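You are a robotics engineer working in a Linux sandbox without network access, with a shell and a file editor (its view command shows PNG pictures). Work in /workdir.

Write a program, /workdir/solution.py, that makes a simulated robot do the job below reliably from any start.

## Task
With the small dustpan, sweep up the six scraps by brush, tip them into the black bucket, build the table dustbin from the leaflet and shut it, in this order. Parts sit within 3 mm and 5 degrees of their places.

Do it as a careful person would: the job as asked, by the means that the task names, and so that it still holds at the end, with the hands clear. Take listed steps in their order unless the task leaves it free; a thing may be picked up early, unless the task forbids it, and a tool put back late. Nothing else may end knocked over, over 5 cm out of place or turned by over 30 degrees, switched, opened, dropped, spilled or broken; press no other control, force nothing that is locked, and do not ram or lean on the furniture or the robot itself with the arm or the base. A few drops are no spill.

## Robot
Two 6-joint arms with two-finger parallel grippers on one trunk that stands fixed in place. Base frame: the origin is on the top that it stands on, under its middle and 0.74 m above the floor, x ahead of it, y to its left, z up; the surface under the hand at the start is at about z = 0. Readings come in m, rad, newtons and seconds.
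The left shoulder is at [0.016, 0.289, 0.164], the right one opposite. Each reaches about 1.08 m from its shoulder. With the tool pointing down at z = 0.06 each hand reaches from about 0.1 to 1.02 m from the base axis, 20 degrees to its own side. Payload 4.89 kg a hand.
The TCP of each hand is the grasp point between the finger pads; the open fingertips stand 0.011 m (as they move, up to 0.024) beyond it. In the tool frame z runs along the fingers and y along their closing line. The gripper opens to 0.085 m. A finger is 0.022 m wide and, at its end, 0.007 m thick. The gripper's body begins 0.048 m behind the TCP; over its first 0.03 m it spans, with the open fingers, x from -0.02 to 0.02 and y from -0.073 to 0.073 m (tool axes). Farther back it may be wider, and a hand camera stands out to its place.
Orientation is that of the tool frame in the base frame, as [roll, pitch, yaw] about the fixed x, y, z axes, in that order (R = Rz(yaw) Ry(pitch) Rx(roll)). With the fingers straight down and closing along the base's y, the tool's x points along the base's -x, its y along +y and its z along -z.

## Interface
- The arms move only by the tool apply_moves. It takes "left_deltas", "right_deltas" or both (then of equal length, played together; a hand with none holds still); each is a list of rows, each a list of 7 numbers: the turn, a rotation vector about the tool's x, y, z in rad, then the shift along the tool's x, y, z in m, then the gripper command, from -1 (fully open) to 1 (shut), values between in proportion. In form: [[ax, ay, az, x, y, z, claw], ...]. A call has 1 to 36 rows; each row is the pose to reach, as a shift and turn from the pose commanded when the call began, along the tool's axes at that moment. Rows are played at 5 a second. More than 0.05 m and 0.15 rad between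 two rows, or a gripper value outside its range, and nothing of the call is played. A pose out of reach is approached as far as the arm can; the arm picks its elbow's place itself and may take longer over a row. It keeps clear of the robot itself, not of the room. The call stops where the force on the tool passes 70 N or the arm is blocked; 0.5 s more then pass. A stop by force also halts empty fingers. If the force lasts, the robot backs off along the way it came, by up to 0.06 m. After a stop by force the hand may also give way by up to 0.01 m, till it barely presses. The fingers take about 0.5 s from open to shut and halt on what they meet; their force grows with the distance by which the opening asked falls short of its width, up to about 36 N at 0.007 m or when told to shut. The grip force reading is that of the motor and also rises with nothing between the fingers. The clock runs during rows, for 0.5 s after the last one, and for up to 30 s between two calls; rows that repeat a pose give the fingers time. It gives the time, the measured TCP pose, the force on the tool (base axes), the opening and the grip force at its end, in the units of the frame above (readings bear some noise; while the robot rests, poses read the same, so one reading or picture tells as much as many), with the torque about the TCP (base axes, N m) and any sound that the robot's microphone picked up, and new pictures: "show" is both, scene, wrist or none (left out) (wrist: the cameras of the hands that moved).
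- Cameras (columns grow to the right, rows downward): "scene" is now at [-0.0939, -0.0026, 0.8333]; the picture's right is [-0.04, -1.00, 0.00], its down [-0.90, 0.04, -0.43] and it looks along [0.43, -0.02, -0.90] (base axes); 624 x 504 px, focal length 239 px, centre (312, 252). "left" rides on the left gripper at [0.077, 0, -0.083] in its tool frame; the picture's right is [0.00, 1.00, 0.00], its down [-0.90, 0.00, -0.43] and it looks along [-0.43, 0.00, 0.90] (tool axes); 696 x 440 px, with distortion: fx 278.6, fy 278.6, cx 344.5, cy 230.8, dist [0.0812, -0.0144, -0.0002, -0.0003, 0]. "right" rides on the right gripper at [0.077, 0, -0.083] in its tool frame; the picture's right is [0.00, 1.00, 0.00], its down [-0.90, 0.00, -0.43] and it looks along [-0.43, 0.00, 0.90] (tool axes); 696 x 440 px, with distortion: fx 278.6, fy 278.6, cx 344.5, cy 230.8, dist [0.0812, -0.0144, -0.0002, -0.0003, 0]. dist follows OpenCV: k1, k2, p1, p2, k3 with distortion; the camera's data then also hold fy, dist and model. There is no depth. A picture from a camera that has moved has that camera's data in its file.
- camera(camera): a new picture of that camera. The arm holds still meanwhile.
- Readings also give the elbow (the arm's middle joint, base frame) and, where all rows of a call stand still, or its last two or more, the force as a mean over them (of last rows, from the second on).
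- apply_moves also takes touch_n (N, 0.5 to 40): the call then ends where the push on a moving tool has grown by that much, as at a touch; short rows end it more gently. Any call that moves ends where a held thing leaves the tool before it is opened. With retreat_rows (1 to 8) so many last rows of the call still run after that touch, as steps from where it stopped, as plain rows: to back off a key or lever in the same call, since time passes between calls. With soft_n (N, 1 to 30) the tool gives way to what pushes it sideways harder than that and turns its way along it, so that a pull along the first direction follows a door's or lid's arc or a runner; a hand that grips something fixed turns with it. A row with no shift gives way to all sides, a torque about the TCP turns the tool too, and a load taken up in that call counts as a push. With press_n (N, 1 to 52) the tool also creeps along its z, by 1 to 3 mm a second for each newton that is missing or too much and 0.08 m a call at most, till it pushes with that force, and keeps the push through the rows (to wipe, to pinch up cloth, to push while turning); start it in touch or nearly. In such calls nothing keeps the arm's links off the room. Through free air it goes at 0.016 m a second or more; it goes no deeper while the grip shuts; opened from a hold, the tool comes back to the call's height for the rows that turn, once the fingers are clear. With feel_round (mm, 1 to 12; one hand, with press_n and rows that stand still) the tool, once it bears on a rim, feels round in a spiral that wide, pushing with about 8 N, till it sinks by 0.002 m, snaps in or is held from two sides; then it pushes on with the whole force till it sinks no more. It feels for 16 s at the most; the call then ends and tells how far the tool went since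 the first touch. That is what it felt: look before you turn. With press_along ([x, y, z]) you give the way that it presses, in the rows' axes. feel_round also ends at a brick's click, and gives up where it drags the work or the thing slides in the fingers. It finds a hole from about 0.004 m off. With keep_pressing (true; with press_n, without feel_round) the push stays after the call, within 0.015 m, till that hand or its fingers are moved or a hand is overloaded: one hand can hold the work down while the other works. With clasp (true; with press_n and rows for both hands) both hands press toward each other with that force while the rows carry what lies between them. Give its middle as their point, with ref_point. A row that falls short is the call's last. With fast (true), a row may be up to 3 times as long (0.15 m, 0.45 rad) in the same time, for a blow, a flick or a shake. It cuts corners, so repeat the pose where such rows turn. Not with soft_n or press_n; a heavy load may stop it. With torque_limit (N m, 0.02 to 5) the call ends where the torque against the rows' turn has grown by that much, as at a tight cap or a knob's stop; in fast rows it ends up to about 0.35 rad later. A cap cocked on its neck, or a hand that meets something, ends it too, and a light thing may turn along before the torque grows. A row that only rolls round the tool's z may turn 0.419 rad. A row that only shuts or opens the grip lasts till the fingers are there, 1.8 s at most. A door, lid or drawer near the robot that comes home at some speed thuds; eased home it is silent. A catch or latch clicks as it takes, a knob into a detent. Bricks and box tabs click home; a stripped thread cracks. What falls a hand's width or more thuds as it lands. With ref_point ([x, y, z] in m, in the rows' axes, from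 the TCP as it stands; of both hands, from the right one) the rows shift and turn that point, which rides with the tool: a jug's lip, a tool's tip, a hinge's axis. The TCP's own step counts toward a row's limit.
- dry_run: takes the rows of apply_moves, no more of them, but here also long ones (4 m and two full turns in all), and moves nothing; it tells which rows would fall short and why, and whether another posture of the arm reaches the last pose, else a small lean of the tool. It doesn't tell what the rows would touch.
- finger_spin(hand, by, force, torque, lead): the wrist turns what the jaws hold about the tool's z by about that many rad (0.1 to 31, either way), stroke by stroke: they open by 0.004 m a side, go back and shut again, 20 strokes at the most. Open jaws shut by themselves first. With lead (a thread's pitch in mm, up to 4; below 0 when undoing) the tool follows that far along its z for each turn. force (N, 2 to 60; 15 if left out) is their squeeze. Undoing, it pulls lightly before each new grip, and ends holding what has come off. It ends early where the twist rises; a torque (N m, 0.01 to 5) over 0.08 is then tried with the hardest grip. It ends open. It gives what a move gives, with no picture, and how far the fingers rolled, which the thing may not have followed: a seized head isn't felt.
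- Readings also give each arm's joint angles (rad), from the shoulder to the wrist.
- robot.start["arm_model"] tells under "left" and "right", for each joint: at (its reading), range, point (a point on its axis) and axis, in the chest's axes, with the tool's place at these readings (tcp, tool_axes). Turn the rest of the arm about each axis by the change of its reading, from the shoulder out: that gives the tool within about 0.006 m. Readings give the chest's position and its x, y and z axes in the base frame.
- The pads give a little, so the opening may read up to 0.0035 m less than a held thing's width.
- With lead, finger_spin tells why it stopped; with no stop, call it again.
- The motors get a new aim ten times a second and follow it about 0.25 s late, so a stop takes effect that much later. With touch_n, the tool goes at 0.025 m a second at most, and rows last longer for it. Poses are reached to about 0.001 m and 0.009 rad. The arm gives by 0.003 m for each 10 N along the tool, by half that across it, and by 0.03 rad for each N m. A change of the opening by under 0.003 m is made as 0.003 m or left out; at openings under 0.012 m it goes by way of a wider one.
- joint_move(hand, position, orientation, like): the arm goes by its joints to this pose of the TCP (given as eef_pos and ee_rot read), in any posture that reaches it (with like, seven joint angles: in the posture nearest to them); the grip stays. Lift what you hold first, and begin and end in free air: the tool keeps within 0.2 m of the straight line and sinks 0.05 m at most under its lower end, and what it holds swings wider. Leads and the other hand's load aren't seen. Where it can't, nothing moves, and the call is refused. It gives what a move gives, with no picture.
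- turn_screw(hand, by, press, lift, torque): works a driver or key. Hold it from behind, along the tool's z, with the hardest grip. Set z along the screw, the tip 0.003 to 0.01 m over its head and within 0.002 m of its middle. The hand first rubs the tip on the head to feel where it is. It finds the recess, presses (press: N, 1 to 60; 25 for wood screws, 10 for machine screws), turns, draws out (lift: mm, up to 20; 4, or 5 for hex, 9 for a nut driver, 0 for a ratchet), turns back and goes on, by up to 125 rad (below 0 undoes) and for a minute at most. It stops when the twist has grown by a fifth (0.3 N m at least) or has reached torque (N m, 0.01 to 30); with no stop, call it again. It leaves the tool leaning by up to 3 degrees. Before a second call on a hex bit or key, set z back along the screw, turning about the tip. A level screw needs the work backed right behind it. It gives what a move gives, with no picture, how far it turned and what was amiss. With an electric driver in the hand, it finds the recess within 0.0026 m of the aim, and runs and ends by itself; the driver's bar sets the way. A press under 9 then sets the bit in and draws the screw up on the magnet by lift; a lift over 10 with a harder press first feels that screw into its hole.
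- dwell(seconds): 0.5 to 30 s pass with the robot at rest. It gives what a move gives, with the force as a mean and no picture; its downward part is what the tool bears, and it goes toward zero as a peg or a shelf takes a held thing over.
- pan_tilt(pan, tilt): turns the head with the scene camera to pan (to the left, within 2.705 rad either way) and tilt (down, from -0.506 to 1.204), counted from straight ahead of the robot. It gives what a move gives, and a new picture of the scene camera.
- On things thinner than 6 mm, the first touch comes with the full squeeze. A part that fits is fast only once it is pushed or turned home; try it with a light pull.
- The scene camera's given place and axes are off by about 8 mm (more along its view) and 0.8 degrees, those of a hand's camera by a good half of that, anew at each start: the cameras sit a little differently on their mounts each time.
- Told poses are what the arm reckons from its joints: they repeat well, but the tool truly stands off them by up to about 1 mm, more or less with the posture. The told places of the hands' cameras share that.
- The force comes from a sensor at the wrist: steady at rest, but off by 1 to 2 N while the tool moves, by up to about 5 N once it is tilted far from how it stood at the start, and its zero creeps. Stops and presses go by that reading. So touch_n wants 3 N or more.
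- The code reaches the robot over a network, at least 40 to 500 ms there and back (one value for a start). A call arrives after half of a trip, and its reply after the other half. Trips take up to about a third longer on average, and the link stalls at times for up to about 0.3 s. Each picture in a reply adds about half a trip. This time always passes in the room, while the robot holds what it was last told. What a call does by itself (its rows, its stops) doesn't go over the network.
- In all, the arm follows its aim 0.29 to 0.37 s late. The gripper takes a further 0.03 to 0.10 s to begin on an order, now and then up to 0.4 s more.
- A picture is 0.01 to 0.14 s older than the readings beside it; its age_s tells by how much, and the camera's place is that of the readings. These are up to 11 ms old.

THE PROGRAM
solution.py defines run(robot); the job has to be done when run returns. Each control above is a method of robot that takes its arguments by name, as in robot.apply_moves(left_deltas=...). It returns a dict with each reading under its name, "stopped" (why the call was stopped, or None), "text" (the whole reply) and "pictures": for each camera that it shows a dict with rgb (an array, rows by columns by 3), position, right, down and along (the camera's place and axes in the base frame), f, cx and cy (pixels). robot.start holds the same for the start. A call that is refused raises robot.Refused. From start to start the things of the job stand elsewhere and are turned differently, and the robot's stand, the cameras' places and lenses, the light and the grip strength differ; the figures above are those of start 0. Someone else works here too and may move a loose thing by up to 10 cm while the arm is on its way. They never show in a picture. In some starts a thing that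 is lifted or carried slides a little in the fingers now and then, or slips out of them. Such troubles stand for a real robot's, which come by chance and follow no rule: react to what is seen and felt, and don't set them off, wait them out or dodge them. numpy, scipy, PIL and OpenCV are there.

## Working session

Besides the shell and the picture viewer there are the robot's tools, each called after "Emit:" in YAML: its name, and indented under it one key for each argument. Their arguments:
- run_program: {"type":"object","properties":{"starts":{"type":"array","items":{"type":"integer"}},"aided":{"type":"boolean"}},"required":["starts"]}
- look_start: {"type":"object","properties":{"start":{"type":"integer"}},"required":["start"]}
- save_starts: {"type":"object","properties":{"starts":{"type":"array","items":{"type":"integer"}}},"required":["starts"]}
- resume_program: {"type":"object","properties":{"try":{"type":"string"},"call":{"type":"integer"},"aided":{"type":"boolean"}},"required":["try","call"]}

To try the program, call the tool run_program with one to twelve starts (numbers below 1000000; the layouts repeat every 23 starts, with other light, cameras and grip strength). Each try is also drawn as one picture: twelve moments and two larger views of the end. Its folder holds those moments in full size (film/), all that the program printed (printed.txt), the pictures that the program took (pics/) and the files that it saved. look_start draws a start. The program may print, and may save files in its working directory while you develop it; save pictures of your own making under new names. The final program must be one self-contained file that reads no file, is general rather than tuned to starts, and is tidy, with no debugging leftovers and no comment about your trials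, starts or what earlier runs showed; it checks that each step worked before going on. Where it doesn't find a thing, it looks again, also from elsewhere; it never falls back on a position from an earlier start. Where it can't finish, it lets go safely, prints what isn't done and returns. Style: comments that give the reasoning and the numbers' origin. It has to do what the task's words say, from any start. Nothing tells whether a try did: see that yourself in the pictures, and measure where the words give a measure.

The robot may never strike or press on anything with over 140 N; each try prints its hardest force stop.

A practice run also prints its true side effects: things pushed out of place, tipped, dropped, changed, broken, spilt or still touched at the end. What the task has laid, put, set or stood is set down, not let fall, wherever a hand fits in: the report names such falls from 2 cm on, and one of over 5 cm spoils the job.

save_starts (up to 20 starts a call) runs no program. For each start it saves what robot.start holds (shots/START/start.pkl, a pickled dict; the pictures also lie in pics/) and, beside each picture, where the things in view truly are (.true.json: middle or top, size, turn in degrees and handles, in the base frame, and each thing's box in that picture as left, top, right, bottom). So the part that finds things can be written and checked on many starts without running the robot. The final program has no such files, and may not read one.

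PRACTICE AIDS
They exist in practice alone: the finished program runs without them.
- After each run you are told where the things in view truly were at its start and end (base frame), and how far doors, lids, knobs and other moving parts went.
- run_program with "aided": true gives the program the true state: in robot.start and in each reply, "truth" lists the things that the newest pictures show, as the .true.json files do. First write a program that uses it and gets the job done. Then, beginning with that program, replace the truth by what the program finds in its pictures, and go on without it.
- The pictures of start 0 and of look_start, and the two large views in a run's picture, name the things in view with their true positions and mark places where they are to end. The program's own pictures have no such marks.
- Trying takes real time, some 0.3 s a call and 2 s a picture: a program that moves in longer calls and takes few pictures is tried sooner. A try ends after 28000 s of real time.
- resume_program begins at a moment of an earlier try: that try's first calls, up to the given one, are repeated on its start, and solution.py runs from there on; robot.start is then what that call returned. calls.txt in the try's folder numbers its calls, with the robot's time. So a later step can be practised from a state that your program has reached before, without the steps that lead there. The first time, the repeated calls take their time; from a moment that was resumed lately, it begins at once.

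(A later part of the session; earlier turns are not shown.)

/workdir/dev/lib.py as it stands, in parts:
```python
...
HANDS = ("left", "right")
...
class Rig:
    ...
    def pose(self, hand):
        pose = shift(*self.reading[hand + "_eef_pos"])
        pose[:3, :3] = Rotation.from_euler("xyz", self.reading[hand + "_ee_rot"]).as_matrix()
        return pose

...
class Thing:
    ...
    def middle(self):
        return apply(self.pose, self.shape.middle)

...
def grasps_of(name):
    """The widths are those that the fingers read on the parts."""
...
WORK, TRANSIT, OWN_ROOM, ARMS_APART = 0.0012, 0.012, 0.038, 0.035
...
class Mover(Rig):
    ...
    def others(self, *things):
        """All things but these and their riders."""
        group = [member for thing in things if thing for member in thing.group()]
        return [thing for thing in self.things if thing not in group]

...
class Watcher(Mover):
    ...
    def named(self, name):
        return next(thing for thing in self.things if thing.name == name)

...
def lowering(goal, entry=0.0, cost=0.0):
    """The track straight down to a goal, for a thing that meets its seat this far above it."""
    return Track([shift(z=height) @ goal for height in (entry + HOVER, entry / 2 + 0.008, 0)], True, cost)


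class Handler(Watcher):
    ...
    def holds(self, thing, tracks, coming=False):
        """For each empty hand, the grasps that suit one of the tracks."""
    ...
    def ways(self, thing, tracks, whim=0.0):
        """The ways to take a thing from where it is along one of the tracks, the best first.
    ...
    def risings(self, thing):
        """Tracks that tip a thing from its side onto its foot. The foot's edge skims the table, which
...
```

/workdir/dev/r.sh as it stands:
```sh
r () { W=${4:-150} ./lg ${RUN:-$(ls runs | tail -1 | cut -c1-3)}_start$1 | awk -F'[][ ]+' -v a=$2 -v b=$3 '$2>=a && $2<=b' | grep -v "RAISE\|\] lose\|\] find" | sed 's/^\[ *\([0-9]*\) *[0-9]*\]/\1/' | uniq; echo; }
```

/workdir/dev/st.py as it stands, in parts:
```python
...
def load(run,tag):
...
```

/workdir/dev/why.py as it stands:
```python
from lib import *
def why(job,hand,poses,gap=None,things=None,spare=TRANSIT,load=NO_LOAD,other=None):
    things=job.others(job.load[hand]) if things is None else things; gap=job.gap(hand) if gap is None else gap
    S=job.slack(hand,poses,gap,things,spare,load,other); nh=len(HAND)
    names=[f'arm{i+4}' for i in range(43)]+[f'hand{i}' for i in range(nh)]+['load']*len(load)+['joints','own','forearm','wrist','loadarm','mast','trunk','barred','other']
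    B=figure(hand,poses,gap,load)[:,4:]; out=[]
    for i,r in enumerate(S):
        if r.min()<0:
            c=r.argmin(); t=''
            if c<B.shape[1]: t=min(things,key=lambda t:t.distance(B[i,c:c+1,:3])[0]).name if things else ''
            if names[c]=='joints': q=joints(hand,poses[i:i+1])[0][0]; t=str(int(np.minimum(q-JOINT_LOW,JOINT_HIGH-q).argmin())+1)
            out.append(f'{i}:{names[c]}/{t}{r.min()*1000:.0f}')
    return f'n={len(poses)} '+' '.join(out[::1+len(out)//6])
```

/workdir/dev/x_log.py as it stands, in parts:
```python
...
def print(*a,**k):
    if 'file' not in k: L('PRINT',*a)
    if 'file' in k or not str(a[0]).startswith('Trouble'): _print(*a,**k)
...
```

```bash
cd /workdir && for n in 14 17; do echo "== $n"; grep -E "PRINT|STOPPED|fallen| drag |INJECT|inject" runs/057_start$n/log.txt | cut -c1-190 | uniq | head -40; ls runs/057_start$n/*.pkl | xargs -n1 basename | tr '\n' ' '; done
```

```text
== 14
[ 124   272]     STOPPED stopped: INJECTED pod left the tool
[ 124   272]     RAISE Trouble the left hand stopped: INJECTED pod left the tool in travel
[ 124   272]    PRINT Trouble: the left hand stopped: INJECTED pod left the tool.
[ 142   302]     fallen pod pic 31 0.65 (361.1 36.4 0.4 y-161 t0.9)  | true-mid [-1. -1. -0.] y-129.0 t0 5s
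[ 603  1295]    STOPPED stopped: INJECTED bucket left the tool
[ 603  1295]    RAISE Trouble the left hand stopped: INJECTED bucket left the tool in travel
[ 603  1295]   PRINT Trouble: the left hand stopped: INJECTED bucket left the tool.
[ 621  1326]    fallen bucket pic 112 0.66 (310.9 350.5 44.3 y112 t85.0)  | true-mid [-1. -0. -0.] y111.0 t85 14s
[ 621  1326]   drag bucket
[ 647  1396]    fallen bucket pic 116 0.63 (274.1 350.2 44.5 y111 t87.6)  | true-mid [-1. -0.  0.] y112.0 t88 11s
[ 647  1396]   drag bucket
[ 674  1465]    fallen bucket pic 120 0.76 (200.5 323.5 43.2 y112 t88.1)  | true-mid [-0.  0.  2.] y112.0 t88 10s
[ 674  1465]   drag bucket
[ 703  1542]    fallen bucket pic 124 0.69 (215.3 400.4 45.0 y113 t87.9)  | true-mid [ 0. -0. -0.] y113.0 t88 11s
[ 703  1542]   drag bucket
[ 733  1619]    fallen bucket pic 128 0.72 (201.8 322.6 43.2 y112 t88.4)  | true-mid [-0.  0.  2.] y112.0 t88 10s
[ 733  1619]   drag bucket
[ 742  1652]   PRINT Trouble: the bucket stays on its side.
[ 761  1689]    fallen bucket pic 132 0.63 (215.2 400.3 44.9 y114 t88.8)  | true-mid [0. 0. 1.] y113.0 t88 12s
[ 761  1689]   drag bucket
[ 790  1772]    fallen bucket pic 136 0.63 (175.9 332.2 44.8 y114 t88.8)  | true-mid [-0.  0.  1.] y113.0 t88 11s
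[ 790  1772]   drag bucket
[ 820  1850]    fallen bucket pic 140 0.62 (255.9 332.0 44.4 y112 t88.9)  | true-mid [-0.  1.  2.] y113.0 t88 12s
[ 820  1850]   drag bucket
[ 849  1924]    fallen bucket pic 144 0.64 (217.2 400.5 45.0 y113 t88.0)  | true-mid [-0. -0. -0.] y113.0 t88 10s
[ 849  1924]   drag bucket
[ 877  2006]    fallen bucket pic 148 0.64 (177.6 332.8 44.8 y113 t87.9)  | true-mid [-0.  0.  0.] y113.0 t88 12s
[ 877  2006]   drag bucket
[ 887  2046]   PRINT Trouble: the bucket stays on its side.
[ 908  2086]    fallen bucket pic 152 0.64 (251.8 306.8 44.4 y112 t87.9)  | true-mid [-1.  0.  0.] y112.0 t88 12s
[ 908  2086]    PRINT Trouble: no hand can take the bucket as it is needed.
[ 908  2086]   PRINT Trouble: no hand can take the bucket as it is needed.
[ 908  2086] PRINT Trouble: no hand can take the bucket as it is needed.
[ 908  2086]    PRINT Trouble: no hand can take the bucket as it is needed.
[ 908  2086]   PRINT Trouble: no hand can take the bucket as it is needed.
[ 908  2086]    PRINT Trouble: no hand can take the bucket as it is needed.
[ 908  2086]   PRINT Trouble: no hand can take the bucket as it is needed.
[ 908  2086]    PRINT Trouble: no hand can take the bucket as it is needed.
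[ 908  2086]   PRINT Trouble: no hand can take the bucket as it is needed.
[ 908  2086] PRINT Trouble: no hand can take the bucket as it is needed.
at124_travel.pkl at217_travel.pkl at242_travel.pkl at603_travel.pkl at742_take.pkl at887_take.pkl at908_take.pkl at936_travel.pkl at944_travel.pkl at952_take.pkl at952_travel.pkl looks.pkl snap1.pkl == 17
[ 286   582]    STOPPED stopped: INJECTED bucket left the tool
[ 286   582]    RAISE Trouble the left hand stopped: INJECTED bucket left the tool in travel
[ 286   582]   PRINT Trouble: the left hand stopped: INJECTED bucket left the tool.
[ 307   607]    fallen bucket pic 59 0.44 (451.8 532.0 70.5 y-3 t88.8)  | true-mid [4. 4. 3.] y-99.0 t88 10s
[ 340   660]    fallen bucket pic 67 0.62 (462.3 533.5 27.6 y-178 t34.0)  | true-mid [-14. -85.   0.] y-99.0 t88 41s
[ 356   705]    fallen bucket pic 71 0.57 (393.0 498.1 61.4 y-8 t88.2)  | true-mid [-1. -9. 12.] y-99.0 t88 10s
[ 356   705]   drag bucket
[ 384   767]    fallen bucket pic 75 0.71 (310.8 404.7 40.0 y98 t68.6)  | true-mid [-0.  1.  1.] y-82.0 t68 11s
[ 384   767]   drag bucket
[ 408   823]    fallen bucket pic 79 0.63 (318.1 325.4 40.4 y124 t70.0)  | true-mid [0. 1. 1.] y-56.0 t70 12s
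[ 408   823]   drag bucket
[ 408   823]   PRINT Trouble: no hand can get at the bucket.
[ 408   823]   drag bucket
[ 408   823]   PRINT Trouble: no hand can get at the bucket.
[ 408   823]   drag bucket
[ 408   823]   PRINT Trouble: no hand can get at the bucket.
[ 408   823] PRINT Trouble: no hand can get at the bucket.
[ 408   823]  drag bucket
[ 408   823] PRINT Trouble: no hand can get at the bucket.
[ 408   823]  drag bucket
[ 408   823] PRINT Trouble: no hand can get at the bucket.
[ 480   946] PRINT Trouble: there is no place from which to sweep the scraps up.
[ 480   946] PRINT Stopped: there is no place from which to sweep the scraps up
at259_travel.pkl at286_travel.pkl at332_travel.pkl at357_travel.pkl at408_drag.pkl at434_travel.pkl at480_set_up.pkl looks.pkl snap1.pkl 
```

```bash
cd /workdir/dev && export OMP_NUM_THREADS=1 && cat > q2.py <<'E'
from st import *
from why import *
import time,sys
for run,tag in (('057_start14','742_take'),('057_start14','908_take'),('057_start17','408_drag')):
    j,name,a,k=load(run,tag)
    print(run,tag)
    print([(t.name, *t.middle()[:2].round(2).tolist()) for t in j.things])
    thing=j.named('bucket'); print('axis',thing.pose[:3,2].round(2),thing.middle().round(3),'x',thing.pose[:3,0].round(2))
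    R=j.risings(thing); print('risings',len(R))
    st=j.holds(thing,[lowering(thing.pose)],True); print({h:len(v) for h,v in st.items()})
    if R:
        en=j.holds(thing,R); print({h:len(v) for h,v in en.items()})
        print(len(j.ways(thing,R)))
    G=grasps_of('bucket')
    for h in HANDS:
        for g in st[h][::4]:
            tool=thing.pose@g.pose
            print(h,'z',tool[:3,2].round(2),'y',tool[:3,1].round(2),tool[:3,3].round(3), [why(j,h,np.array(r.poses)@g.pose,g.width,j.others(thing),WORK) for r in R[:1]])
E
python3 q2.py
```

```text
057_start14 742_take
[('table', 0.32, 0.05), ('leaflet', 0.62, 0.01), ('shell', 0.19, 0.14), ('bucket', 0.27, 0.42), ('hoop', 0.4, 0.14), ('plinth', 0.47, -0.44), ('collar', 0.5, 0.42), ('lid', 0.53, 0.35), ('pan', 0.25, -0.35), ('brush', 0.44, -0.29), ('roll', 0.57, -0.31), ('roll', 0.09, -0.19), ('pod', 0.36, 0.25), ('comb', 0.42, -0.08), ('hook', 0.35, -0.34), ('label', 0.44, -0.24)]
axis [0.92 0.38 0.03] [0.268 0.423 0.045] x [-0.38  0.92 -0.02]
risings 3
{'left': 12, 'right': 0}
{'left': 18, 'right': 0}
0
left z [-0.8  -0.3  -0.53] y [-0.34  0.94 -0.02] [0.348 0.394 0.051] ['n=7 4:own/-36 5:own/-76 6:own/-66']
left z [-0.8  -0.3  -0.53] y [-0.34  0.94 -0.02] [0.356 0.397 0.056] ['n=7 4:own/-30 5:own/-70 6:own/-62']
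left z [-0.8  -0.3  -0.53] y [-0.34  0.94 -0.02] [0.358 0.398 0.057] ['n=7 4:own/-28 5:own/-68 6:own/-61']
057_start14 908_take
[('table', 0.32, 0.05), ('leaflet', 0.62, 0.01), ('shell', 0.19, 0.14), ('bucket', 0.07, 0.31), ('hoop', 0.4, 0.14), ('plinth', 0.47, -0.44), ('collar', 0.5, 0.42), ('lid', 0.53, 0.35), ('pan', 0.25, -0.35), ('brush', 0.44, -0.29), ('roll', 0.57, -0.31), ('roll', 0.09, -0.19), ('pod', 0.36, 0.25), ('comb', 0.42, -0.08), ('hook', 0.35, -0.34), ('label', 0.44, -0.24)]
axis [0. 0. 1.] [0.072 0.313 0.057] x [-0.99 -0.13  0.  ]
risings 3
{'left': 0, 'right': 66}
{'left': 0, 'right': 82}
9
right z [ 0.7   0.13 -0.71] y [ 0.13 -0.99 -0.04] [0.074 0.266 0.119] ['n=7 2:trunk/-5 3:trunk/-11 4:trunk/-16 5:trunk/-22 6:trunk/-32']
right z [-0.7  -0.06 -0.71] y [ 0.13 -0.99 -0.04] [0.09  0.267 0.126] ['n=7 ']
right z [ 0.7   0.13 -0.71] y [ 0.13 -0.99 -0.04] [0.067 0.264 0.126] ['n=7 2:trunk/-5 3:trunk/-10 4:trunk/-18 5:trunk/-28 6:trunk/-38']
right z [-0.7  -0.06 -0.71] y [ 0.13 -0.99 -0.04] [0.092 0.268 0.127] ['n=7 ']
right z [-0.08  0.25 -0.96] y [-0.99 -0.13  0.04] [0.13  0.319 0.12 ] ['n=7 ']
right z [-0.08  0.25 -0.96] y [-0.99 -0.13  0.04] [0.131 0.317 0.13 ] ['n=7 ']
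right z [-0.1   0.49 -0.87] y [-0.99 -0.13  0.04] [0.131 0.313 0.128] ['n=7 ']
right z [-0.08  0.25 -0.96] y [-0.99 -0.13  0.04] [0.131 0.316 0.132] ['n=7 ']
right z [-0.1   0.49 -0.87] y [-0.99 -0.13  0.04] [0.131 0.312 0.13 ] ['n=7 ']
right z [ 0.01  0.26 -0.96] y [-0.99 -0.13 -0.04] [0.015 0.304 0.12 ] ['n=7 4:trunk/-3 5:trunk/-14 6:trunk/-25']
right z [-0.03  0.5  -0.87] y [0.99 0.13 0.04] [0.016 0.302 0.12 ] ['n=7 1:trunk/-0 3:trunk/-26 5:trunk/-52']
right z [-0.06  0.7  -0.71] y [0.99 0.13 0.04] [0.016 0.301 0.119] ['n=7 0:trunk/-4 2:trunk/-23 4:trunk/-47 6:trunk/-69']
right z [-0.03  0.5  -0.87] y [-0.99 -0.13 -0.04] [0.016 0.297 0.128] ['n=7 1:trunk/-3 3:trunk/-28 5:trunk/-54']
right z [-0.06  0.7  -0.71] y [-0.99 -0.13 -0.04] [0.017 0.294 0.126] ['n=7 0:trunk/-2 2:trunk/-26 4:trunk/-50 6:trunk/-70']
right z [ 0.01  0.26 -0.96] y [-0.99 -0.13 -0.04] [0.015 0.301 0.132] ['n=7 4:trunk/-5 5:trunk/-16 6:trunk/-27']
right z [-0.03  0.5  -0.87] y [0.99 0.13 0.04] [0.016 0.296 0.13 ] ['n=7 1:trunk/-3 3:trunk/-29 5:trunk/-54']
right z [-0.06  0.7  -0.71] y [0.99 0.13 0.04] [0.017 0.293 0.127] ['n=7 0:trunk/-2 2:trunk/-27 4:trunk/-50 6:trunk/-70']
057_start17 408_drag
[('table', 0.32, 0.15), ('leaflet', 0.62, 0.12), ('shell', 0.22, 0.31), ('bucket', 0.36, 0.36), ('hoop', 0.43, 0.23), ('plinth', 0.16, 0.07), ('collar', 0.48, 0.45), ('lid', 0.48, 0.38), ('pan', 0.07, -0.12), ('brush', 0.44, -0.19), ('roll', 0.43, -0.05), ('roll', 0.57, -0.15), ('pod', 0.46, 0.02), ('comb', 0.42, 0.34), ('hook', 0.45, -0.3), ('label', 0.34, -0.3)]
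axis [0.78 0.53 0.34] [0.363 0.355 0.06 ] x [-0.56  0.83 -0.  ]
risings 0
{'left': 0, 'right': 0}
```

```bash
cd /workdir && . dev/r.sh; grep -E "^\[ *(887|9[0-9][0-9]|89[0-9]) " runs/057_start14/log.txt | cut -c1-200 | uniq | head -30; cat src/62_watcher.py
```

```text
[ 887  2046]    lose bucket
[ 887  2046]   RAISE NoWay the bucket stays on its side in take
[ 887  2046]   PRINT Trouble: the bucket stays on its side.
[ 887  2046]   find bucket
[ 908  2086]    locate bucket 0.61 (72.5 313.4 0.0 y-172 t0.0)  | true-mid [232.  15. -10.] y112.0 t88
[ 908  2086]    fallen bucket pic 152 0.64 (251.8 306.8 44.4 y112 t87.9)  | true-mid [-1.  0.  0.] y112.0 t88 12s
[ 908  2086]   bring bucket
[ 908  2086]    RAISE NoWay no hand can take the bucket as it is needed in take
[ 908  2086]    PRINT Trouble: no hand can take the bucket as it is needed.
[ 908  2086]    RAISE NoWay no hand can take the bucket as it is needed in take
[ 908  2086]    PRINT Trouble: no hand can take the bucket as it is needed.
[ 908  2086]    RAISE NoWay no hand can take the bucket as it is needed in take
[ 908  2086]    PRINT Trouble: no hand can take the bucket as it is needed.
[ 908  2086]   PRINT Trouble: no hand can take the bucket as it is needed.
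[ 908  2086] PRINT Trouble: no hand can take the bucket as it is needed.
[ 908  2086] tip 0.25
[ 908  2086]  bring bucket
[ 908  2086]   bring bucket
[ 908  2086]    RAISE NoWay no hand can take the bucket as it is needed in take
[ 908  2086]    PRINT Trouble: no hand can take the bucket as it is needed.
[ 908  2086]    RAISE NoWay no hand can take the bucket as it is needed in take
[ 908  2086]    PRINT Trouble: no hand can take the bucket as it is needed.
[ 908  2086]    RAISE NoWay no hand can take the bucket as it is needed in take
[ 908  2086]    PRINT Trouble: no hand can take the bucket as it is needed.
[ 908  2086]   PRINT Trouble: no hand can take the bucket as it is needed.
[ 908  2086]   bring bucket
[ 908  2086]    RAISE NoWay no hand can take the bucket as it is needed in take
[ 908  2086]    PRINT Trouble: no hand can take the bucket as it is needed.
[ 908  2086]    RAISE NoWay no hand can take the bucket as it is needed in take
[ 908  2086]    PRINT Trouble: no hand can take the bucket as it is needed.
# ---------------------------------------------------------------------------------------
# Looking.
# ---------------------------------------------------------------------------------------

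# The first pictures: the camera's place, its heading and its lean from straight down (degrees).
# The hands stay above the 0.27 m of the leaflet, and the arms' low shoulders swing little.
SURVEY = {"right": [(0.30, -0.36, 0.42, 0, 10), (0.36, -0.10, 0.40, 0, 45), (0.36, -0.20, 0.42, 80, 20),
                    (0.42, -0.08, 0.42, 160, 15), (0.30, 0.05, 0.40, -80, 20), (0.22, -0.12, 0.36, 0, 5)],
          "left": [(0.32, 0.24, 0.42, 0, 10), (0.36, 0.10, 0.40, 0, 45), (0.36, 0.20, 0.42, -80, 20),
                   (0.42, 0.12, 0.42, -160, 15), (0.32, 0.14, 0.42, 80, 25), (0.22, 0.08, 0.40, 0, 5)]}
WHOLE_TABLE = ((0.3, 0), (1.1, 1.8), 0.003)
# Shares of a thing's edges met in a picture: a right pose has 0.4 to 0.9, a wrong one up to
# 0.35 after a search, and about 0.1 where the thing is gone.
SURE, FOUND, THERE, GONE = 0.45, 0.36, 0.28, 0.14
ON_TABLE = (0.004, 0.004, 0, 0, 0, 0.07)      # the doubt about a thing that was seen from afar
ON_BIN = (0.001, 0.001, 0, 0, 0, 0.008)       # and about the bin: the arms differ by that much


def camera_pose(picture):
    pose = shift(*picture["position"])
    pose[:3, :3] = Rotation.from_matrix(np.column_stack([picture[axis] for axis in ("right", "down", "along")])).as_matrix()
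    return pose


class Watcher(Mover):
    """Finds the things with the hands' cameras, and notices when one is no longer in its place."""

    def __init__(self, robot):
        super().__init__(robot)
        self.mount = {hand: inverse(self.pose(hand)) @ camera_pose(robot.start["pictures"][hand]) for hand in HANDS}
        self.mount_error = {hand: np.eye(4) for hand in HANDS}
        self.table = None
        self.missing = []      # things that have to be looked for before they are touched
        self.inspected = []    # clips of which it is known which way up they lie
        self.dropped = {}      # things that have left the fingers, each with poses that it may have now

    def lose(self, thing):
        if thing not in self.missing:
            self.missing.append(thing)
        if thing in self.inspected:
            self.inspected.remove(thing)

    def named(self, name):
        return next(thing for thing in self.things if thing.name == name)

    def in_sight(self, *without):
        """The things that may hide others."""
        return self.others(self.table, *without)

    def camera_at(self, hand, x, y, z, heading, lean):
        """The tool pose that puts its camera at a place, leaning from straight down toward the heading."""
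        return flat(x, y, heading, z) @ turn(y=-lean) @ DOWN @ turn(z=math.pi / 2) @ inverse(self.mount[hand])

    def look(self, hand):
        picture = self.robot.camera(camera=hand)["pictures"][hand]
        told = camera_pose(picture)
        fingers = Thing("fingers", gripper_shape(self.gap(hand)), told @ inverse(self.mount[hand]))
        body = np.concatenate([MAST, self.balls(hand)[0, :WRIST_BALLS.start], self.balls(OTHER[hand])[0, :LOAD_BALLS.start]])
        view = View(picture, told @ self.mount_error[hand], fingers, body)
        if not self.load[hand]:
            self.review(view)
        return view

    def review(self, view):
        """Notes the loose things, or the bin, that a picture should show well and does not."""
        for thing in self.others(*self.load.values(), *self.missing):
            if (thing.loose or thing.name == "plinth") and norm(thing.middle() - view.camera[:3, 3]) < 0.4:
                pose = thing.pose.copy()
                share, count = fit(thing, [view], self.in_sight(), ON_TABLE, rounds=1)
                thing.put(pose)
                if share < GONE and count > 0.2 * max(len(part.shape.points) for part in thing.group()):
                    self.lose(thing)

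    def follow_up(self, thing, views, doubt, frame=None, least=THERE):
        """Corrects a thing's pose by new pictures. Returns whether they show it near where it was."""
        pose = thing.pose.copy()
        if fit(thing, views, self.in_sight(), doubt, frame)[0] >= least:
            return True
        thing.put(pose)
        return False

    def look_at(self, point, distance, count=2, leans=(20, 35, 50)):
        """Pictures of a point, taken by the empty hands from sides as different as can be."""
        options = []
        for hand in HANDS:
            if not self.load[hand]:
                sides = list(itertools.product(np.arange(0, 360, 20) * DEG, np.array(leans) * DEG, distance + np.array([0, 0.07, 0.15])))
                rays = np.array([(math.cos(h) * math.sin(t), math.sin(h) * math.sin(t), -math.cos(t)) for h, t, _ in sides])
                eyes = point - np.array(sides)[:, 2:] * rays
                poses = np.array([self.camera_at(hand, *eye, *side[:2]) for eye, side in zip(eyes, sides)])
                for i in np.flatnonzero(self.slack(hand, poses, FULL_GAP, self.others(*self.load.values()), TRANSIT).min(1) > 0):
                    sight = np.array([(*(point + part * (eyes[i] - point)), 0.01) for part in np.linspace(0.3, 1, 6)], "f4")
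                    own = np.concatenate([MAST, figure(hand, poses[i:i + 1], FULL_GAP)[0, :WRIST_BALLS.start]])
                    blocked = hidden(sight[:1, :3] * 0.5 + point * 0.5, eyes[i], self.in_sight(*self.load.values()))[0]
                    cost = 4 * sides[i][2] + 0.8 * norm(eyes[i] - SHOULDER * MIRROR[hand]) + 2 * blocked
                    if not shaded(point[None], eyes[i], own + (0, 0, 0, 0.02))[0]:
                        options.append((cost, hand, poses[i], rays[i], sight))
        views, taken, last = [], [], None
        for _ in range(count + 8):
            if len(views) == count or not options:
                break
            costs = [cost + 0.15 * apart(pose, self.pose(hand))[1] + 0.3 * (last == OTHER[hand])
                     - 1.5 * min([norm(ray - other) for other in taken], default=0) for cost, hand, pose, ray, _ in options]
            _, hand, pose, ray, sight = options.pop(int(np.argmin(costs)))
            try:
                self.travel(hand, pose, sight=sight)
            except Trouble:
                options = [option for option in options if option[1] != hand or apart(option[2], pose)[0] > 0.1]
                continue
            taken.append(ray)
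            self.grip(hand, FULL_GAP)
            views.append(self.look(hand))
            last = hand
        return views

    def scan(self):
        """Pictures that cover the whole table."""
        spots = apply(self.table.pose, [(x, y, 0) for y in (-0.48, -0.2, 0.1, 0.42) for x in (-0.15, 0.15)])
        return [view for spot in spots for view in self.look_at(spot, 0.38, 1, (10, 25, 40))]

    def survey(self):
        """Calibrates the cameras and finds all things. Until then, the back of the table counts as taken."""
        self.things = [Thing("unseen", Shape([Prism(400, 1600, 0, 270, x=760)]), np.eye(4))]
        for hand in HANDS:
            self.glide(hand, raised(self.pose(hand), 0.34), 1.0)
        for hand in HANDS:
            self.travel(hand, WAITING[hand], other_stays=True)
        views = []
        for hand, places in SURVEY.items():
            own = []
            for x, y, z, heading, lean in places:
                self.travel(hand, self.camera_at(hand, x, y, z, heading * DEG, lean * DEG), other_stays=True)
                own.append(self.look(hand))
            self.travel(hand, WAITING[hand], other_stays=True)
            self.mount_error[hand] = mount_error(own)
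            for view in own:
                view.camera = view.camera @ self.mount_error[hand]
            views += own
        self.take_stock(Chart(views, *WHOLE_TABLE))
        return views

    def take_stock(self, chart):
        self.table = Thing("table", WALLS, chart.places(TABLE, np.eye(4), np.arange(-6, 6.1, 0.5) * DEG, 1)[0][1])
        leaflet = Thing("leaflet", LEAFLET, chart.places(LEAFLET, np.eye(4), np.arange(-15, 16) * DEG, 1)[0][1])
        self.things = [self.table, leaflet]
        for name, kind in KINDS.items():
            for _ in range(2 if name == "roll" else 1):
                thing = Thing(name, kind.shape, shift(z=-1))
                if name == "collar":
                    thing.riders.append(open_lid())
                    thing.riders[0].move(thing.pose)
                if locate(thing, chart, self.in_sight()) < SURE:
                    self.missing.append(thing)
                self.things += thing.group()

    def search(self, thing, views, *area):
        """Puts a thing where it suits the views of an area best, and returns the share of its edges met.
        That it does not rest plainly on the table is believed only if that suits them clearly better."""
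        if not views:
            return 0.0
        others = self.in_sight(thing)
        chart = Chart([view.besides(others) for view in views], *area)
        share, pose = locate(thing, chart, others), thing.pose.copy()
        if thing.loose and (thing in self.dropped or share < SURE):
            if (fallen := locate_fallen(thing, chart, others, self.dropped.get(thing, []))) > share + 0.08:
                return fallen
            thing.put(pose)
        return share

    def find(self, thing):
        """Looks for a thing round its last known place and, failing that, all over the table."""
        best, pose = 0.0, thing.pose.copy()
        for wide, least in ((False, SURE), (True, FOUND), (True, THERE)):
            if wide:
                self.search(thing, self.scan(), *WHOLE_TABLE)
            spot = thing.middle() * (1, 1, 0.6)
            share = self.search(thing, self.look_at(spot, 0.32, 4, (15, 30, 45)), spot[:2], 0.5, 0.003)
            if share > best:
                best, pose = share, thing.pose.copy()
            thing.put(pose)
            if best >= least:
                self.missing = [other for other in self.missing if other is not thing]
                return
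        raise Trouble(f"the {thing.name} is nowhere to be seen")

    def inspect(self, thing):
        """Which way up a clip lies shows only from near by and from several sides."""
        pose = thing.pose.copy()
        if self.search(thing, self.look_at(thing.middle(), 0.17, 3, (35, 50)), thing.middle()[:2], 0.16, 0.002) < THERE:
            thing.put(pose)
            self.lose(thing)
            raise Trouble(f"the {thing.name} is not where it was")
        self.inspected.append(thing)

    def catch_up(self):
        """Finds again whatever has gone from its place."""
        for thing in list(self.missing):
            self.find(thing)
```

```bash
cd /workdir && cat src/54_search.py
```

```text
# ---------------------------------------------------------------------------------------
# Searching. Pictures from several places are laid over each other in a level plane: what
# really lies at that height coincides, and all else blurs.
# ---------------------------------------------------------------------------------------

class Chart:
    """A part of the table (middle, size and cell in m) as these views show it."""

    def __init__(self, views, middle, size, cell):
        counts = [fft.next_fast_len(math.ceil(length / cell)) for length in np.broadcast_to(size, 2)]
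        axes = [centre + (np.arange(count) - count // 2) * cell for centre, count in zip(middle, counts)]
        self.views, self.cell = views, cell
        self.grid = np.stack(np.meshgrid(*axes, [0.0], indexing="ij"), -1)[:, :, 0].astype("f4")
        self.spectra = {}

    def layers(self, height, bare=False):
        """For each view: the view, its tones in the plane at this height, and where they count."""
        for view in self.views:
            pixels = view.pixels(self.grid + height * UP)
            valid = view.inside(pixels) & (sample(view.bare if bare else view.free * view.unclaimed, pixels, cv2.INTER_NEAREST) > 0)
            if valid.any():
                yield view, sample(view.tones, pixels), valid

    def spectrum(self, height):
        """The Fourier transform of the edges at this height. An edge is a complex number with
        twice its angle, so that its two sides add up while clutter cancels."""
        if height not in self.spectra:
            total, count = np.zeros(self.grid.shape[:2], "c8"), 1.0
            for _, tones, valid in self.layers(height):
                gx, gy = (cv2.Sobel(tones, -1, *order, scale=1 / 8) for order in ((0, 1), (1, 0)))
                xx, xy, yy = dot(gx, gx), dot(gx, gy), dot(gy, gy)
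                total += valid * (yy - xx - 2j * xy) / (xx + yy + (1.3 * FAINT_EDGE) ** 2)
                count = count + valid
            self.spectra[height] = fft.fft2(ndimage.gaussian_filter(total / count, 0.7).astype("c8"))
        return self.spectra[height]

    def places(self, shape, rest, yaws, count):
        """The likeliest places, as (score, pose), of a shape that lies in this rest."""
        thing = Thing("", shape, rest)
        points, tangents = apply(rest, shape.points), shape.tangents @ rest[:3, :3].T
        eyes = [(x * shape.radius, y * shape.radius, 0.45) for x, y in ((-1.5, 0), (1.5, 0), (0, -1.5), (0, 1.5))]
        weight = sum(1.0 - hidden(points, np.array(eye), [thing]) for eye in eyes)
        weight *= (np.abs(tangents[:, 2]) < 0.3) & (np.abs(shape.normals @ rest[2, :3]) < 0.08)
        level = np.rint(points[:, 2] / (2 * self.cell)).astype(int)
        levels = sorted(set(level), key=lambda k: -weight[level == k].sum())[:7 if tilt_of(rest) else 3]
        weight /= weight[np.isin(level, levels)].sum()
        best, best_yaw = np.full(self.grid.shape[:2], -1.0, "f4"), np.zeros(self.grid.shape[:2])
        for yaw in yaws:
            cells = np.rint(apply(turn(z=yaw), points)[:, :2] / self.cell).astype(int) % best.shape
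            edge = weight * np.exp(2j * (np.arctan2(tangents[:, 1], tangents[:, 0]) + yaw))
            product = 0
            for k in levels:
                stamp = np.zeros(best.shape, "c8")
                np.add.at(stamp, tuple(cells[level == k].T), edge[level == k])
                height = round(np.average(points[level == k, 2], weights=weight[level == k] + 1e-9), 3)
                product = product + self.spectrum(height) * fft.fft2(stamp).conj()
            score = fft.ifft2(product).real
            best_yaw[score > best] = yaw
            best = np.maximum(best, score)
        return [(best[cell], flat(*self.grid[cell][:2], best_yaw[cell]) @ rest)
                for cell in peaks(best, min(shape.radius / 2, 0.03) / self.cell)[:count]]

    def spots(self, tint, height):
        """Where patches of this tint lie at this height, the clearest first."""
        total, seen = np.zeros(self.grid.shape[:2], "f4"), 1.0
        for view, tones, valid in self.layers(height, bare=True):
            total += valid * likeness(tones[..., 1:] - view.table_tint, tint)
            seen = seen + valid
        score = ndimage.gaussian_filter(total / seen, 0.006 / self.cell)
        return [self.grid[cell] + height * UP for cell in peaks(score, 0.02 / self.cell)[:8] if score[cell] > 0.08]

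    def ring(self):
        """The pose of the hoop, however it has come to rest: poses drawn at random are bred until
        they lie on green in all views."""
        maps = [ndimage.distance_transform_edt(view.bare * likeness(view.tones[..., 1:] - view.table_tint, GREEN) < 0.5).astype("f4")
                for view in self.views]
        points, count = RANDOM.permutation(HOOP.skin)[:40] - HOOP.middle, 3000
        poses = np.tile(np.eye(4), (count, 1, 1))
        poses[:, :3, 3] = RANDOM.uniform(self.grid[0, 0], self.grid[-1, -1] + 0.17 * UP, (count, 3))
        poses[:, :3, :3] = Rotation.from_euler("xyz", RANDOM.normal(0, (0.6, 0.6, 3), (count, 3))).as_matrix()
        for reach in np.geomspace(0.04, 0.002, 30):
            poses[:, 2, 3] -= np.minimum(carried(poses, points)[..., 2].min(1), 0)
            misfit = sum(np.minimum(sample(away, view.pixels(carried(poses, points))), 3 + 700 * reach).mean(1)
                         for view, away in zip(self.views, maps))
            best = poses[np.argsort(misfit)[:count // 10]]
            steps = np.tile(np.eye(4), (count - len(best), 1, 1))
            steps[:, :3, 3] = RANDOM.normal(0, reach / 2, (len(steps), 3))
            steps[:, :3, :3] = Rotation.from_rotvec(RANDOM.normal(0, reach / 2 / HOOP.radius, (len(steps), 3))).as_matrix()
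            poses = np.concatenate([best, np.tile(best, (9, 1, 1)) @ steps])
        # It is the same either way up.
        return best[0] @ turn(x=math.pi * (best[0][2, 2] < 0)) @ shift(*-HOOP.middle)

    def oddness(self, things, height, where):
        """How much each cell differs in tint or grain from the surface round it (0 to 1; shade
        changes neither). Only cells in "where" count."""
        points, scores = self.grid[::2, ::2].reshape(-1, 3), [np.full(where.shape, np.nan)]

        def mean(values, weight, sigma):
            weight = weight.astype("f4")[..., None]
            total = cv2.GaussianBlur(np.dstack([values * weight, weight]), (0, 0), sigma / self.cell)
            return total[..., :-1] / (total[..., -1:] + 1e-6)

        for view, tones, valid in self.layers(height, bare=True):
            shown = (valid & where)[::2, ::2].ravel()
            shown[shown] = ~hidden(points[shown] + (height - 0.002) * UP, view.camera[:3, 3], things)
            shown = cv2.erode(shown.reshape(where[::2, ::2].shape).astype("u1"), np.ones((3, 3)))
            valid = cv2.resize(shown, where.shape[::-1], interpolation=cv2.INTER_NEAREST) > 0
            plain = valid
            for _ in range(3):
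                stain = norm(mean(tones[..., 1:] - mean(tones[..., 1:], plain, 0.018), valid, 0.002))
                plain = valid * np.where(stain < 0.04, 1, 0.01)
            grain = np.abs(mean(tones[..., :1] - mean(tones[..., :1], valid, 0.004), valid, 0.001))[..., 0]
            score = mean(np.minimum(stain / 0.12 + grain / 0.3, 1)[..., None], valid, 0.002)[..., 0]
            scores.append(np.where(valid, score, np.nan))
        count = np.isfinite(scores).sum(0)
        median = np.take_along_axis(np.sort(scores, 0), np.maximum(count - 1, 0)[None] // 2, 0)[0]
        return np.where(count > 1, median, 0)      # one view alone is misled by whatever stands in front

    def footprints(self, things, spare):
        """The cells that lie under these things, or less than "spare" from that."""
        covered = np.zeros(self.grid.shape[:2], "u1")
        for thing in things:
            for outline in thing.shape.footprints:
                cells = (apply(thing.pose, outline) - self.grid[0, 0])[:, 1::-1] / self.cell
                cv2.fillConvexPoly(covered, cv2.convexHull(np.rint(cells).astype("i4")), 1)
        return ndimage.distance_transform_edt(covered == 0) * self.cell <= spare if covered.any() else covered > 0

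    def litter(self, table, things, least):
        """Where scraps lie on the table, the clearest first, down to the least clearness given."""
        where = (np.abs(apply(inverse(table.pose), self.grid)[..., :2]) < (0.38, 0.63)).all(-1)
        where &= ~self.footprints([thing for thing in things if thing.lowest() < 0.02], 0.003)
        where &= from_feet(self.grid) > 0.02      # the shade round them
        # A scrap is some 18 mm across: this blur leaves it at about 0.8, and a stray edge at 0.3.
        score = ndimage.gaussian_filter(self.oddness(things, 0.006, where), 0.004 / self.cell)
        return [self.grid[cell].astype(float) for cell in peaks(score, 0.008 / self.cell) if score[cell] > least]


GREY, GREEN = np.array([(-0.07, -0.2), (-0.45, -0.11)])      # tints, counted from that of the table


def likeness(tints, tint):
    """How well tints agree with one, from 0 to 1. Glare pales a colour but keeps its hue, so
    mainly the direction away from grey is judged."""
    hue = (tint - GREY) / norm(tint - GREY)
    along, off = (tints - GREY) @ hue, (tints - GREY) @ [hue[1], -hue[0]]
    return np.clip(along / norm(tint - GREY) * 4 - 2, 0, 1) * (np.abs(off) < 0.2 * along)


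def peaks(score, spacing):
    """The cells that are highest within this many cells, the highest first."""
    cells = np.argwhere((score == ndimage.maximum_filter(score, 2 * int(spacing) + 1)) & (score > 0))
    return sorted(map(tuple, cells), key=lambda cell: -score[cell])


def resting(shape, attitude):
    """The pose in which a shape lies on the table in this attitude, with its middle over the origin."""
    lowest = apply(attitude, shape.skin)[:, 2].min() if tilt_of(attitude) > 0 else 0
    return shift(*-apply(attitude, shape.middle)[:2], -lowest) @ attitude


def clip_attitudes(shape):
    """A clip can lie on either side, or on any long face of the hull round its profile."""
    corners = cv2.convexHull(np.concatenate([shape.skin, shape.points])[:, ::2].astype("f4") / MM)[:, 0]
    corners = cv2.approxPolyDP(corners, 1.0, True)[:, 0]
    faces = [b - a for a, b in zip(corners, np.roll(corners, -1, 0)) if norm(b - a) > 9]
    return [turn(y=math.atan2(z, x)) for x, z in faces] + [turn(x=side * math.pi / 2) for side in (-1, 1)]


class Kind:
    """How to find a kind of thing: the turn about its z after which it looks the same, its attitudes
    on the table and those into which it may topple, and for the small ones the tint."""

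    def __init__(self, shape, period, attitudes=(np.eye(4),), sides=(), tint=None):
        self.shape, self.period, self.tint = shape, period * DEG, tint
        self.rests = [resting(shape, attitude) for attitude in attitudes]
        # A large thing that has fallen may be propped up on another, which is 10 to 50 mm high.
        props = [turn(**{axis: angle * DEG}) for axis in "xy" for angle in (-24, -12, 12, 24) if tint is None]
        self.falls = [resting(shape, prop @ attitude) for attitude in (*attitudes, *sides) for prop in (np.eye(4), *props)]


SIDES = (turn(x=math.pi / 2), turn(y=math.pi / 2))
# In the order in which they are looked for: the plainest first, which then claim their places.
KINDS = {"shell": Kind(SHELL, 180, sides=SIDES), "bucket": Kind(BUCKET, 180, sides=SIDES), "hoop": Kind(HOOP, 180),
         "plinth": Kind(PLINTH, 180), "collar": Kind(COLLAR, 360), "pan": Kind(PAN, 360), "brush": Kind(BRUSH, 180),
         "roll": Kind(ROLL, 180, sides=SIDES[:1], tint=GREEN), "pod": Kind(POD, 5, sides=SIDES[:1], tint=(0.09, 0.64)),
         "comb": Kind(COMB, 360, clip_attitudes(COMB), tint=(0.43, 0.72)),
         "hook": Kind(HOOK, 360, clip_attitudes(HOOK), tint=(-0.53, -0.77)),
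         "label": Kind(LABEL, 360, clip_attitudes(LABEL), tint=(0.8, 0.4))}


def best_views(views, point, count=6):
    """The nearest views that show a point."""
    showing = [view for view in views if view.inside(view.pixels(point), 15)
               and view.free[tuple(view.pixels(point).astype(int)[::-1])]]
    return sorted(showing, key=lambda view: norm(view.camera[:3, 3] - point))[:count]


def likely_poses(thing, chart, others, fallen=False):
    """Poses that a thing might have, the likeliest first."""
    # The half-built bin is known by the last of its large parts.
    mark = [part for part in thing.group() if part is thing or part.name in ("shell", "collar")][-1]
    kind, seat, found = KINDS[mark.name], inverse(thing.pose) @ mark.pose, []
    rests, period = (kind.falls, 2 * math.pi) if fallen else (kind.rests, kind.period)
    # What has fallen may lie on the bin.
    rivals = [other for other in others if other.loose or other.name == "roll" or not fallen]

    def vacant(point):
        return from_feet(point) > 0 and all(
            norm(other.middle()[:2] - point[:2]) > min(0.4 * other.shape.radius, 0.035) for other in rivals)

    if fallen and thing.name == "hoop":
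        return [pose @ turn(z=yaw) for pose in (chart.ring(), chart.ring()) for yaw in (0, math.pi / 2)]
    if kind.tint is not None:
        for height in (0.02, 0.16) if fallen else (0.02,):
            for spot in list(filter(vacant, chart.spots(kind.tint, height)))[:1]:
                for rest, yaw in itertools.product(rests, np.arange(0, period - 1e-6, 30 * DEG)):
                    thing.put(flat(*spot[:2], yaw, fallen * (height + 0.02)) @ rest)
                    settle(thing, others)
                    share, _ = fit(thing, best_views(chart.views, spot, 4), others, (0.005, 0.005, 0.003 * fallen, 0, 0, 0.18), rounds=1)
                    found.append((share, thing.pose.copy()))
    else:
        # A shape that is nearly the same after half a turn is tried both ways.
        for rest, yaws in itertools.product(rests, np.arange(0, period - 1e-6, 5 * DEG).reshape(-1, 36)):
            places = chart.places(kind.shape, rest @ seat, yaws, 10)
            places = [(score, pose @ inverse(seat)) for score, pose in places if vacant(apply(pose, kind.shape.middle))]
            found += places[:1 if fallen else 4]
    return [pose for _, pose in sorted(found, key=lambda place: -place[0])]


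def locate_fallen(thing, chart, others, guesses):
    """Puts a thing where it suits the chart's views best, in any attitude in which it rests on
    something. Returns the share of its edges met there, less if few of them show."""
    best, best_pose = 0.0, thing.pose.copy()
    doubt, middle = np.repeat([0.005, min(0.008 / thing.shape.radius, 0.25)], 3), shift(*thing.shape.middle)
    # A fit may stop short of the truth, so the last ones begin at random round the best so far.
    for pose in guesses + likely_poses(thing, chart, others, fallen=True)[:20] + [None] * 16:
        thing.put(best_pose @ middle @ nudge(RANDOM.normal(0, doubt)) @ inverse(middle) if pose is None else pose)
        for _ in range(2):
            share, count = fit(thing, best_views(chart.views, thing.middle()), others, doubt)
        if share * count / (count + 20) > best and abs(clearance(thing, others)) < 0.005:
            best, best_pose = share * count / (count + 20), thing.pose.copy()
    thing.put(best_pose)
    return best


def locate(thing, chart, others):
    """Puts a thing where on the table it suits the chart's views best. Returns the share of its edges met there."""
    before, fits = thing.pose.copy(), []
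    for pose in likely_poses(thing, chart, others)[:12]:
        thing.put(pose)
        share, _ = fit(thing, best_views(chart.views, thing.middle()), others, (0.004, 0.004, 0, 0, 0, 0.1))
        fits.append((share, thing.pose.copy()))
    if not fits:
        return 0.0
    share, pose = max(fits, key=lambda entry: entry[0])
    if KINDS[thing.name].period == math.pi and all(part.name != "collar" for part in thing.group()):
        pose = min((pose @ turn(z=flip) for flip in FLIPS), key=lambda flipped: apart(flipped, before)[1])
    # It may lean on something; that is believed only if it suits the pictures clearly better.
    thing.put(pose)
    leaning, _ = fit(thing, best_views(chart.views, thing.middle()), others, (0.004, 0.004, 0.003, 0.06, 0.06, 0.05), rounds=4)
    if leaning < share + 0.08 or tilt_of(thing.pose @ inverse(pose)) < 3 * DEG:
        thing.put(pose)
        leaning = share
    return leaning


def same_place(name, a, b, distance, angle):
    """Whether two poses of a kind of thing are alike, its symmetry allowed for."""
    middle, period, between = KINDS[name].shape.middle, KINDS[name].period, inverse(a) @ b
    return (norm(apply(a, middle) - apply(b, middle)) < distance
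            and max(tilt_of(between), abs(wrap(yaw_of(between), period))) < angle)
```

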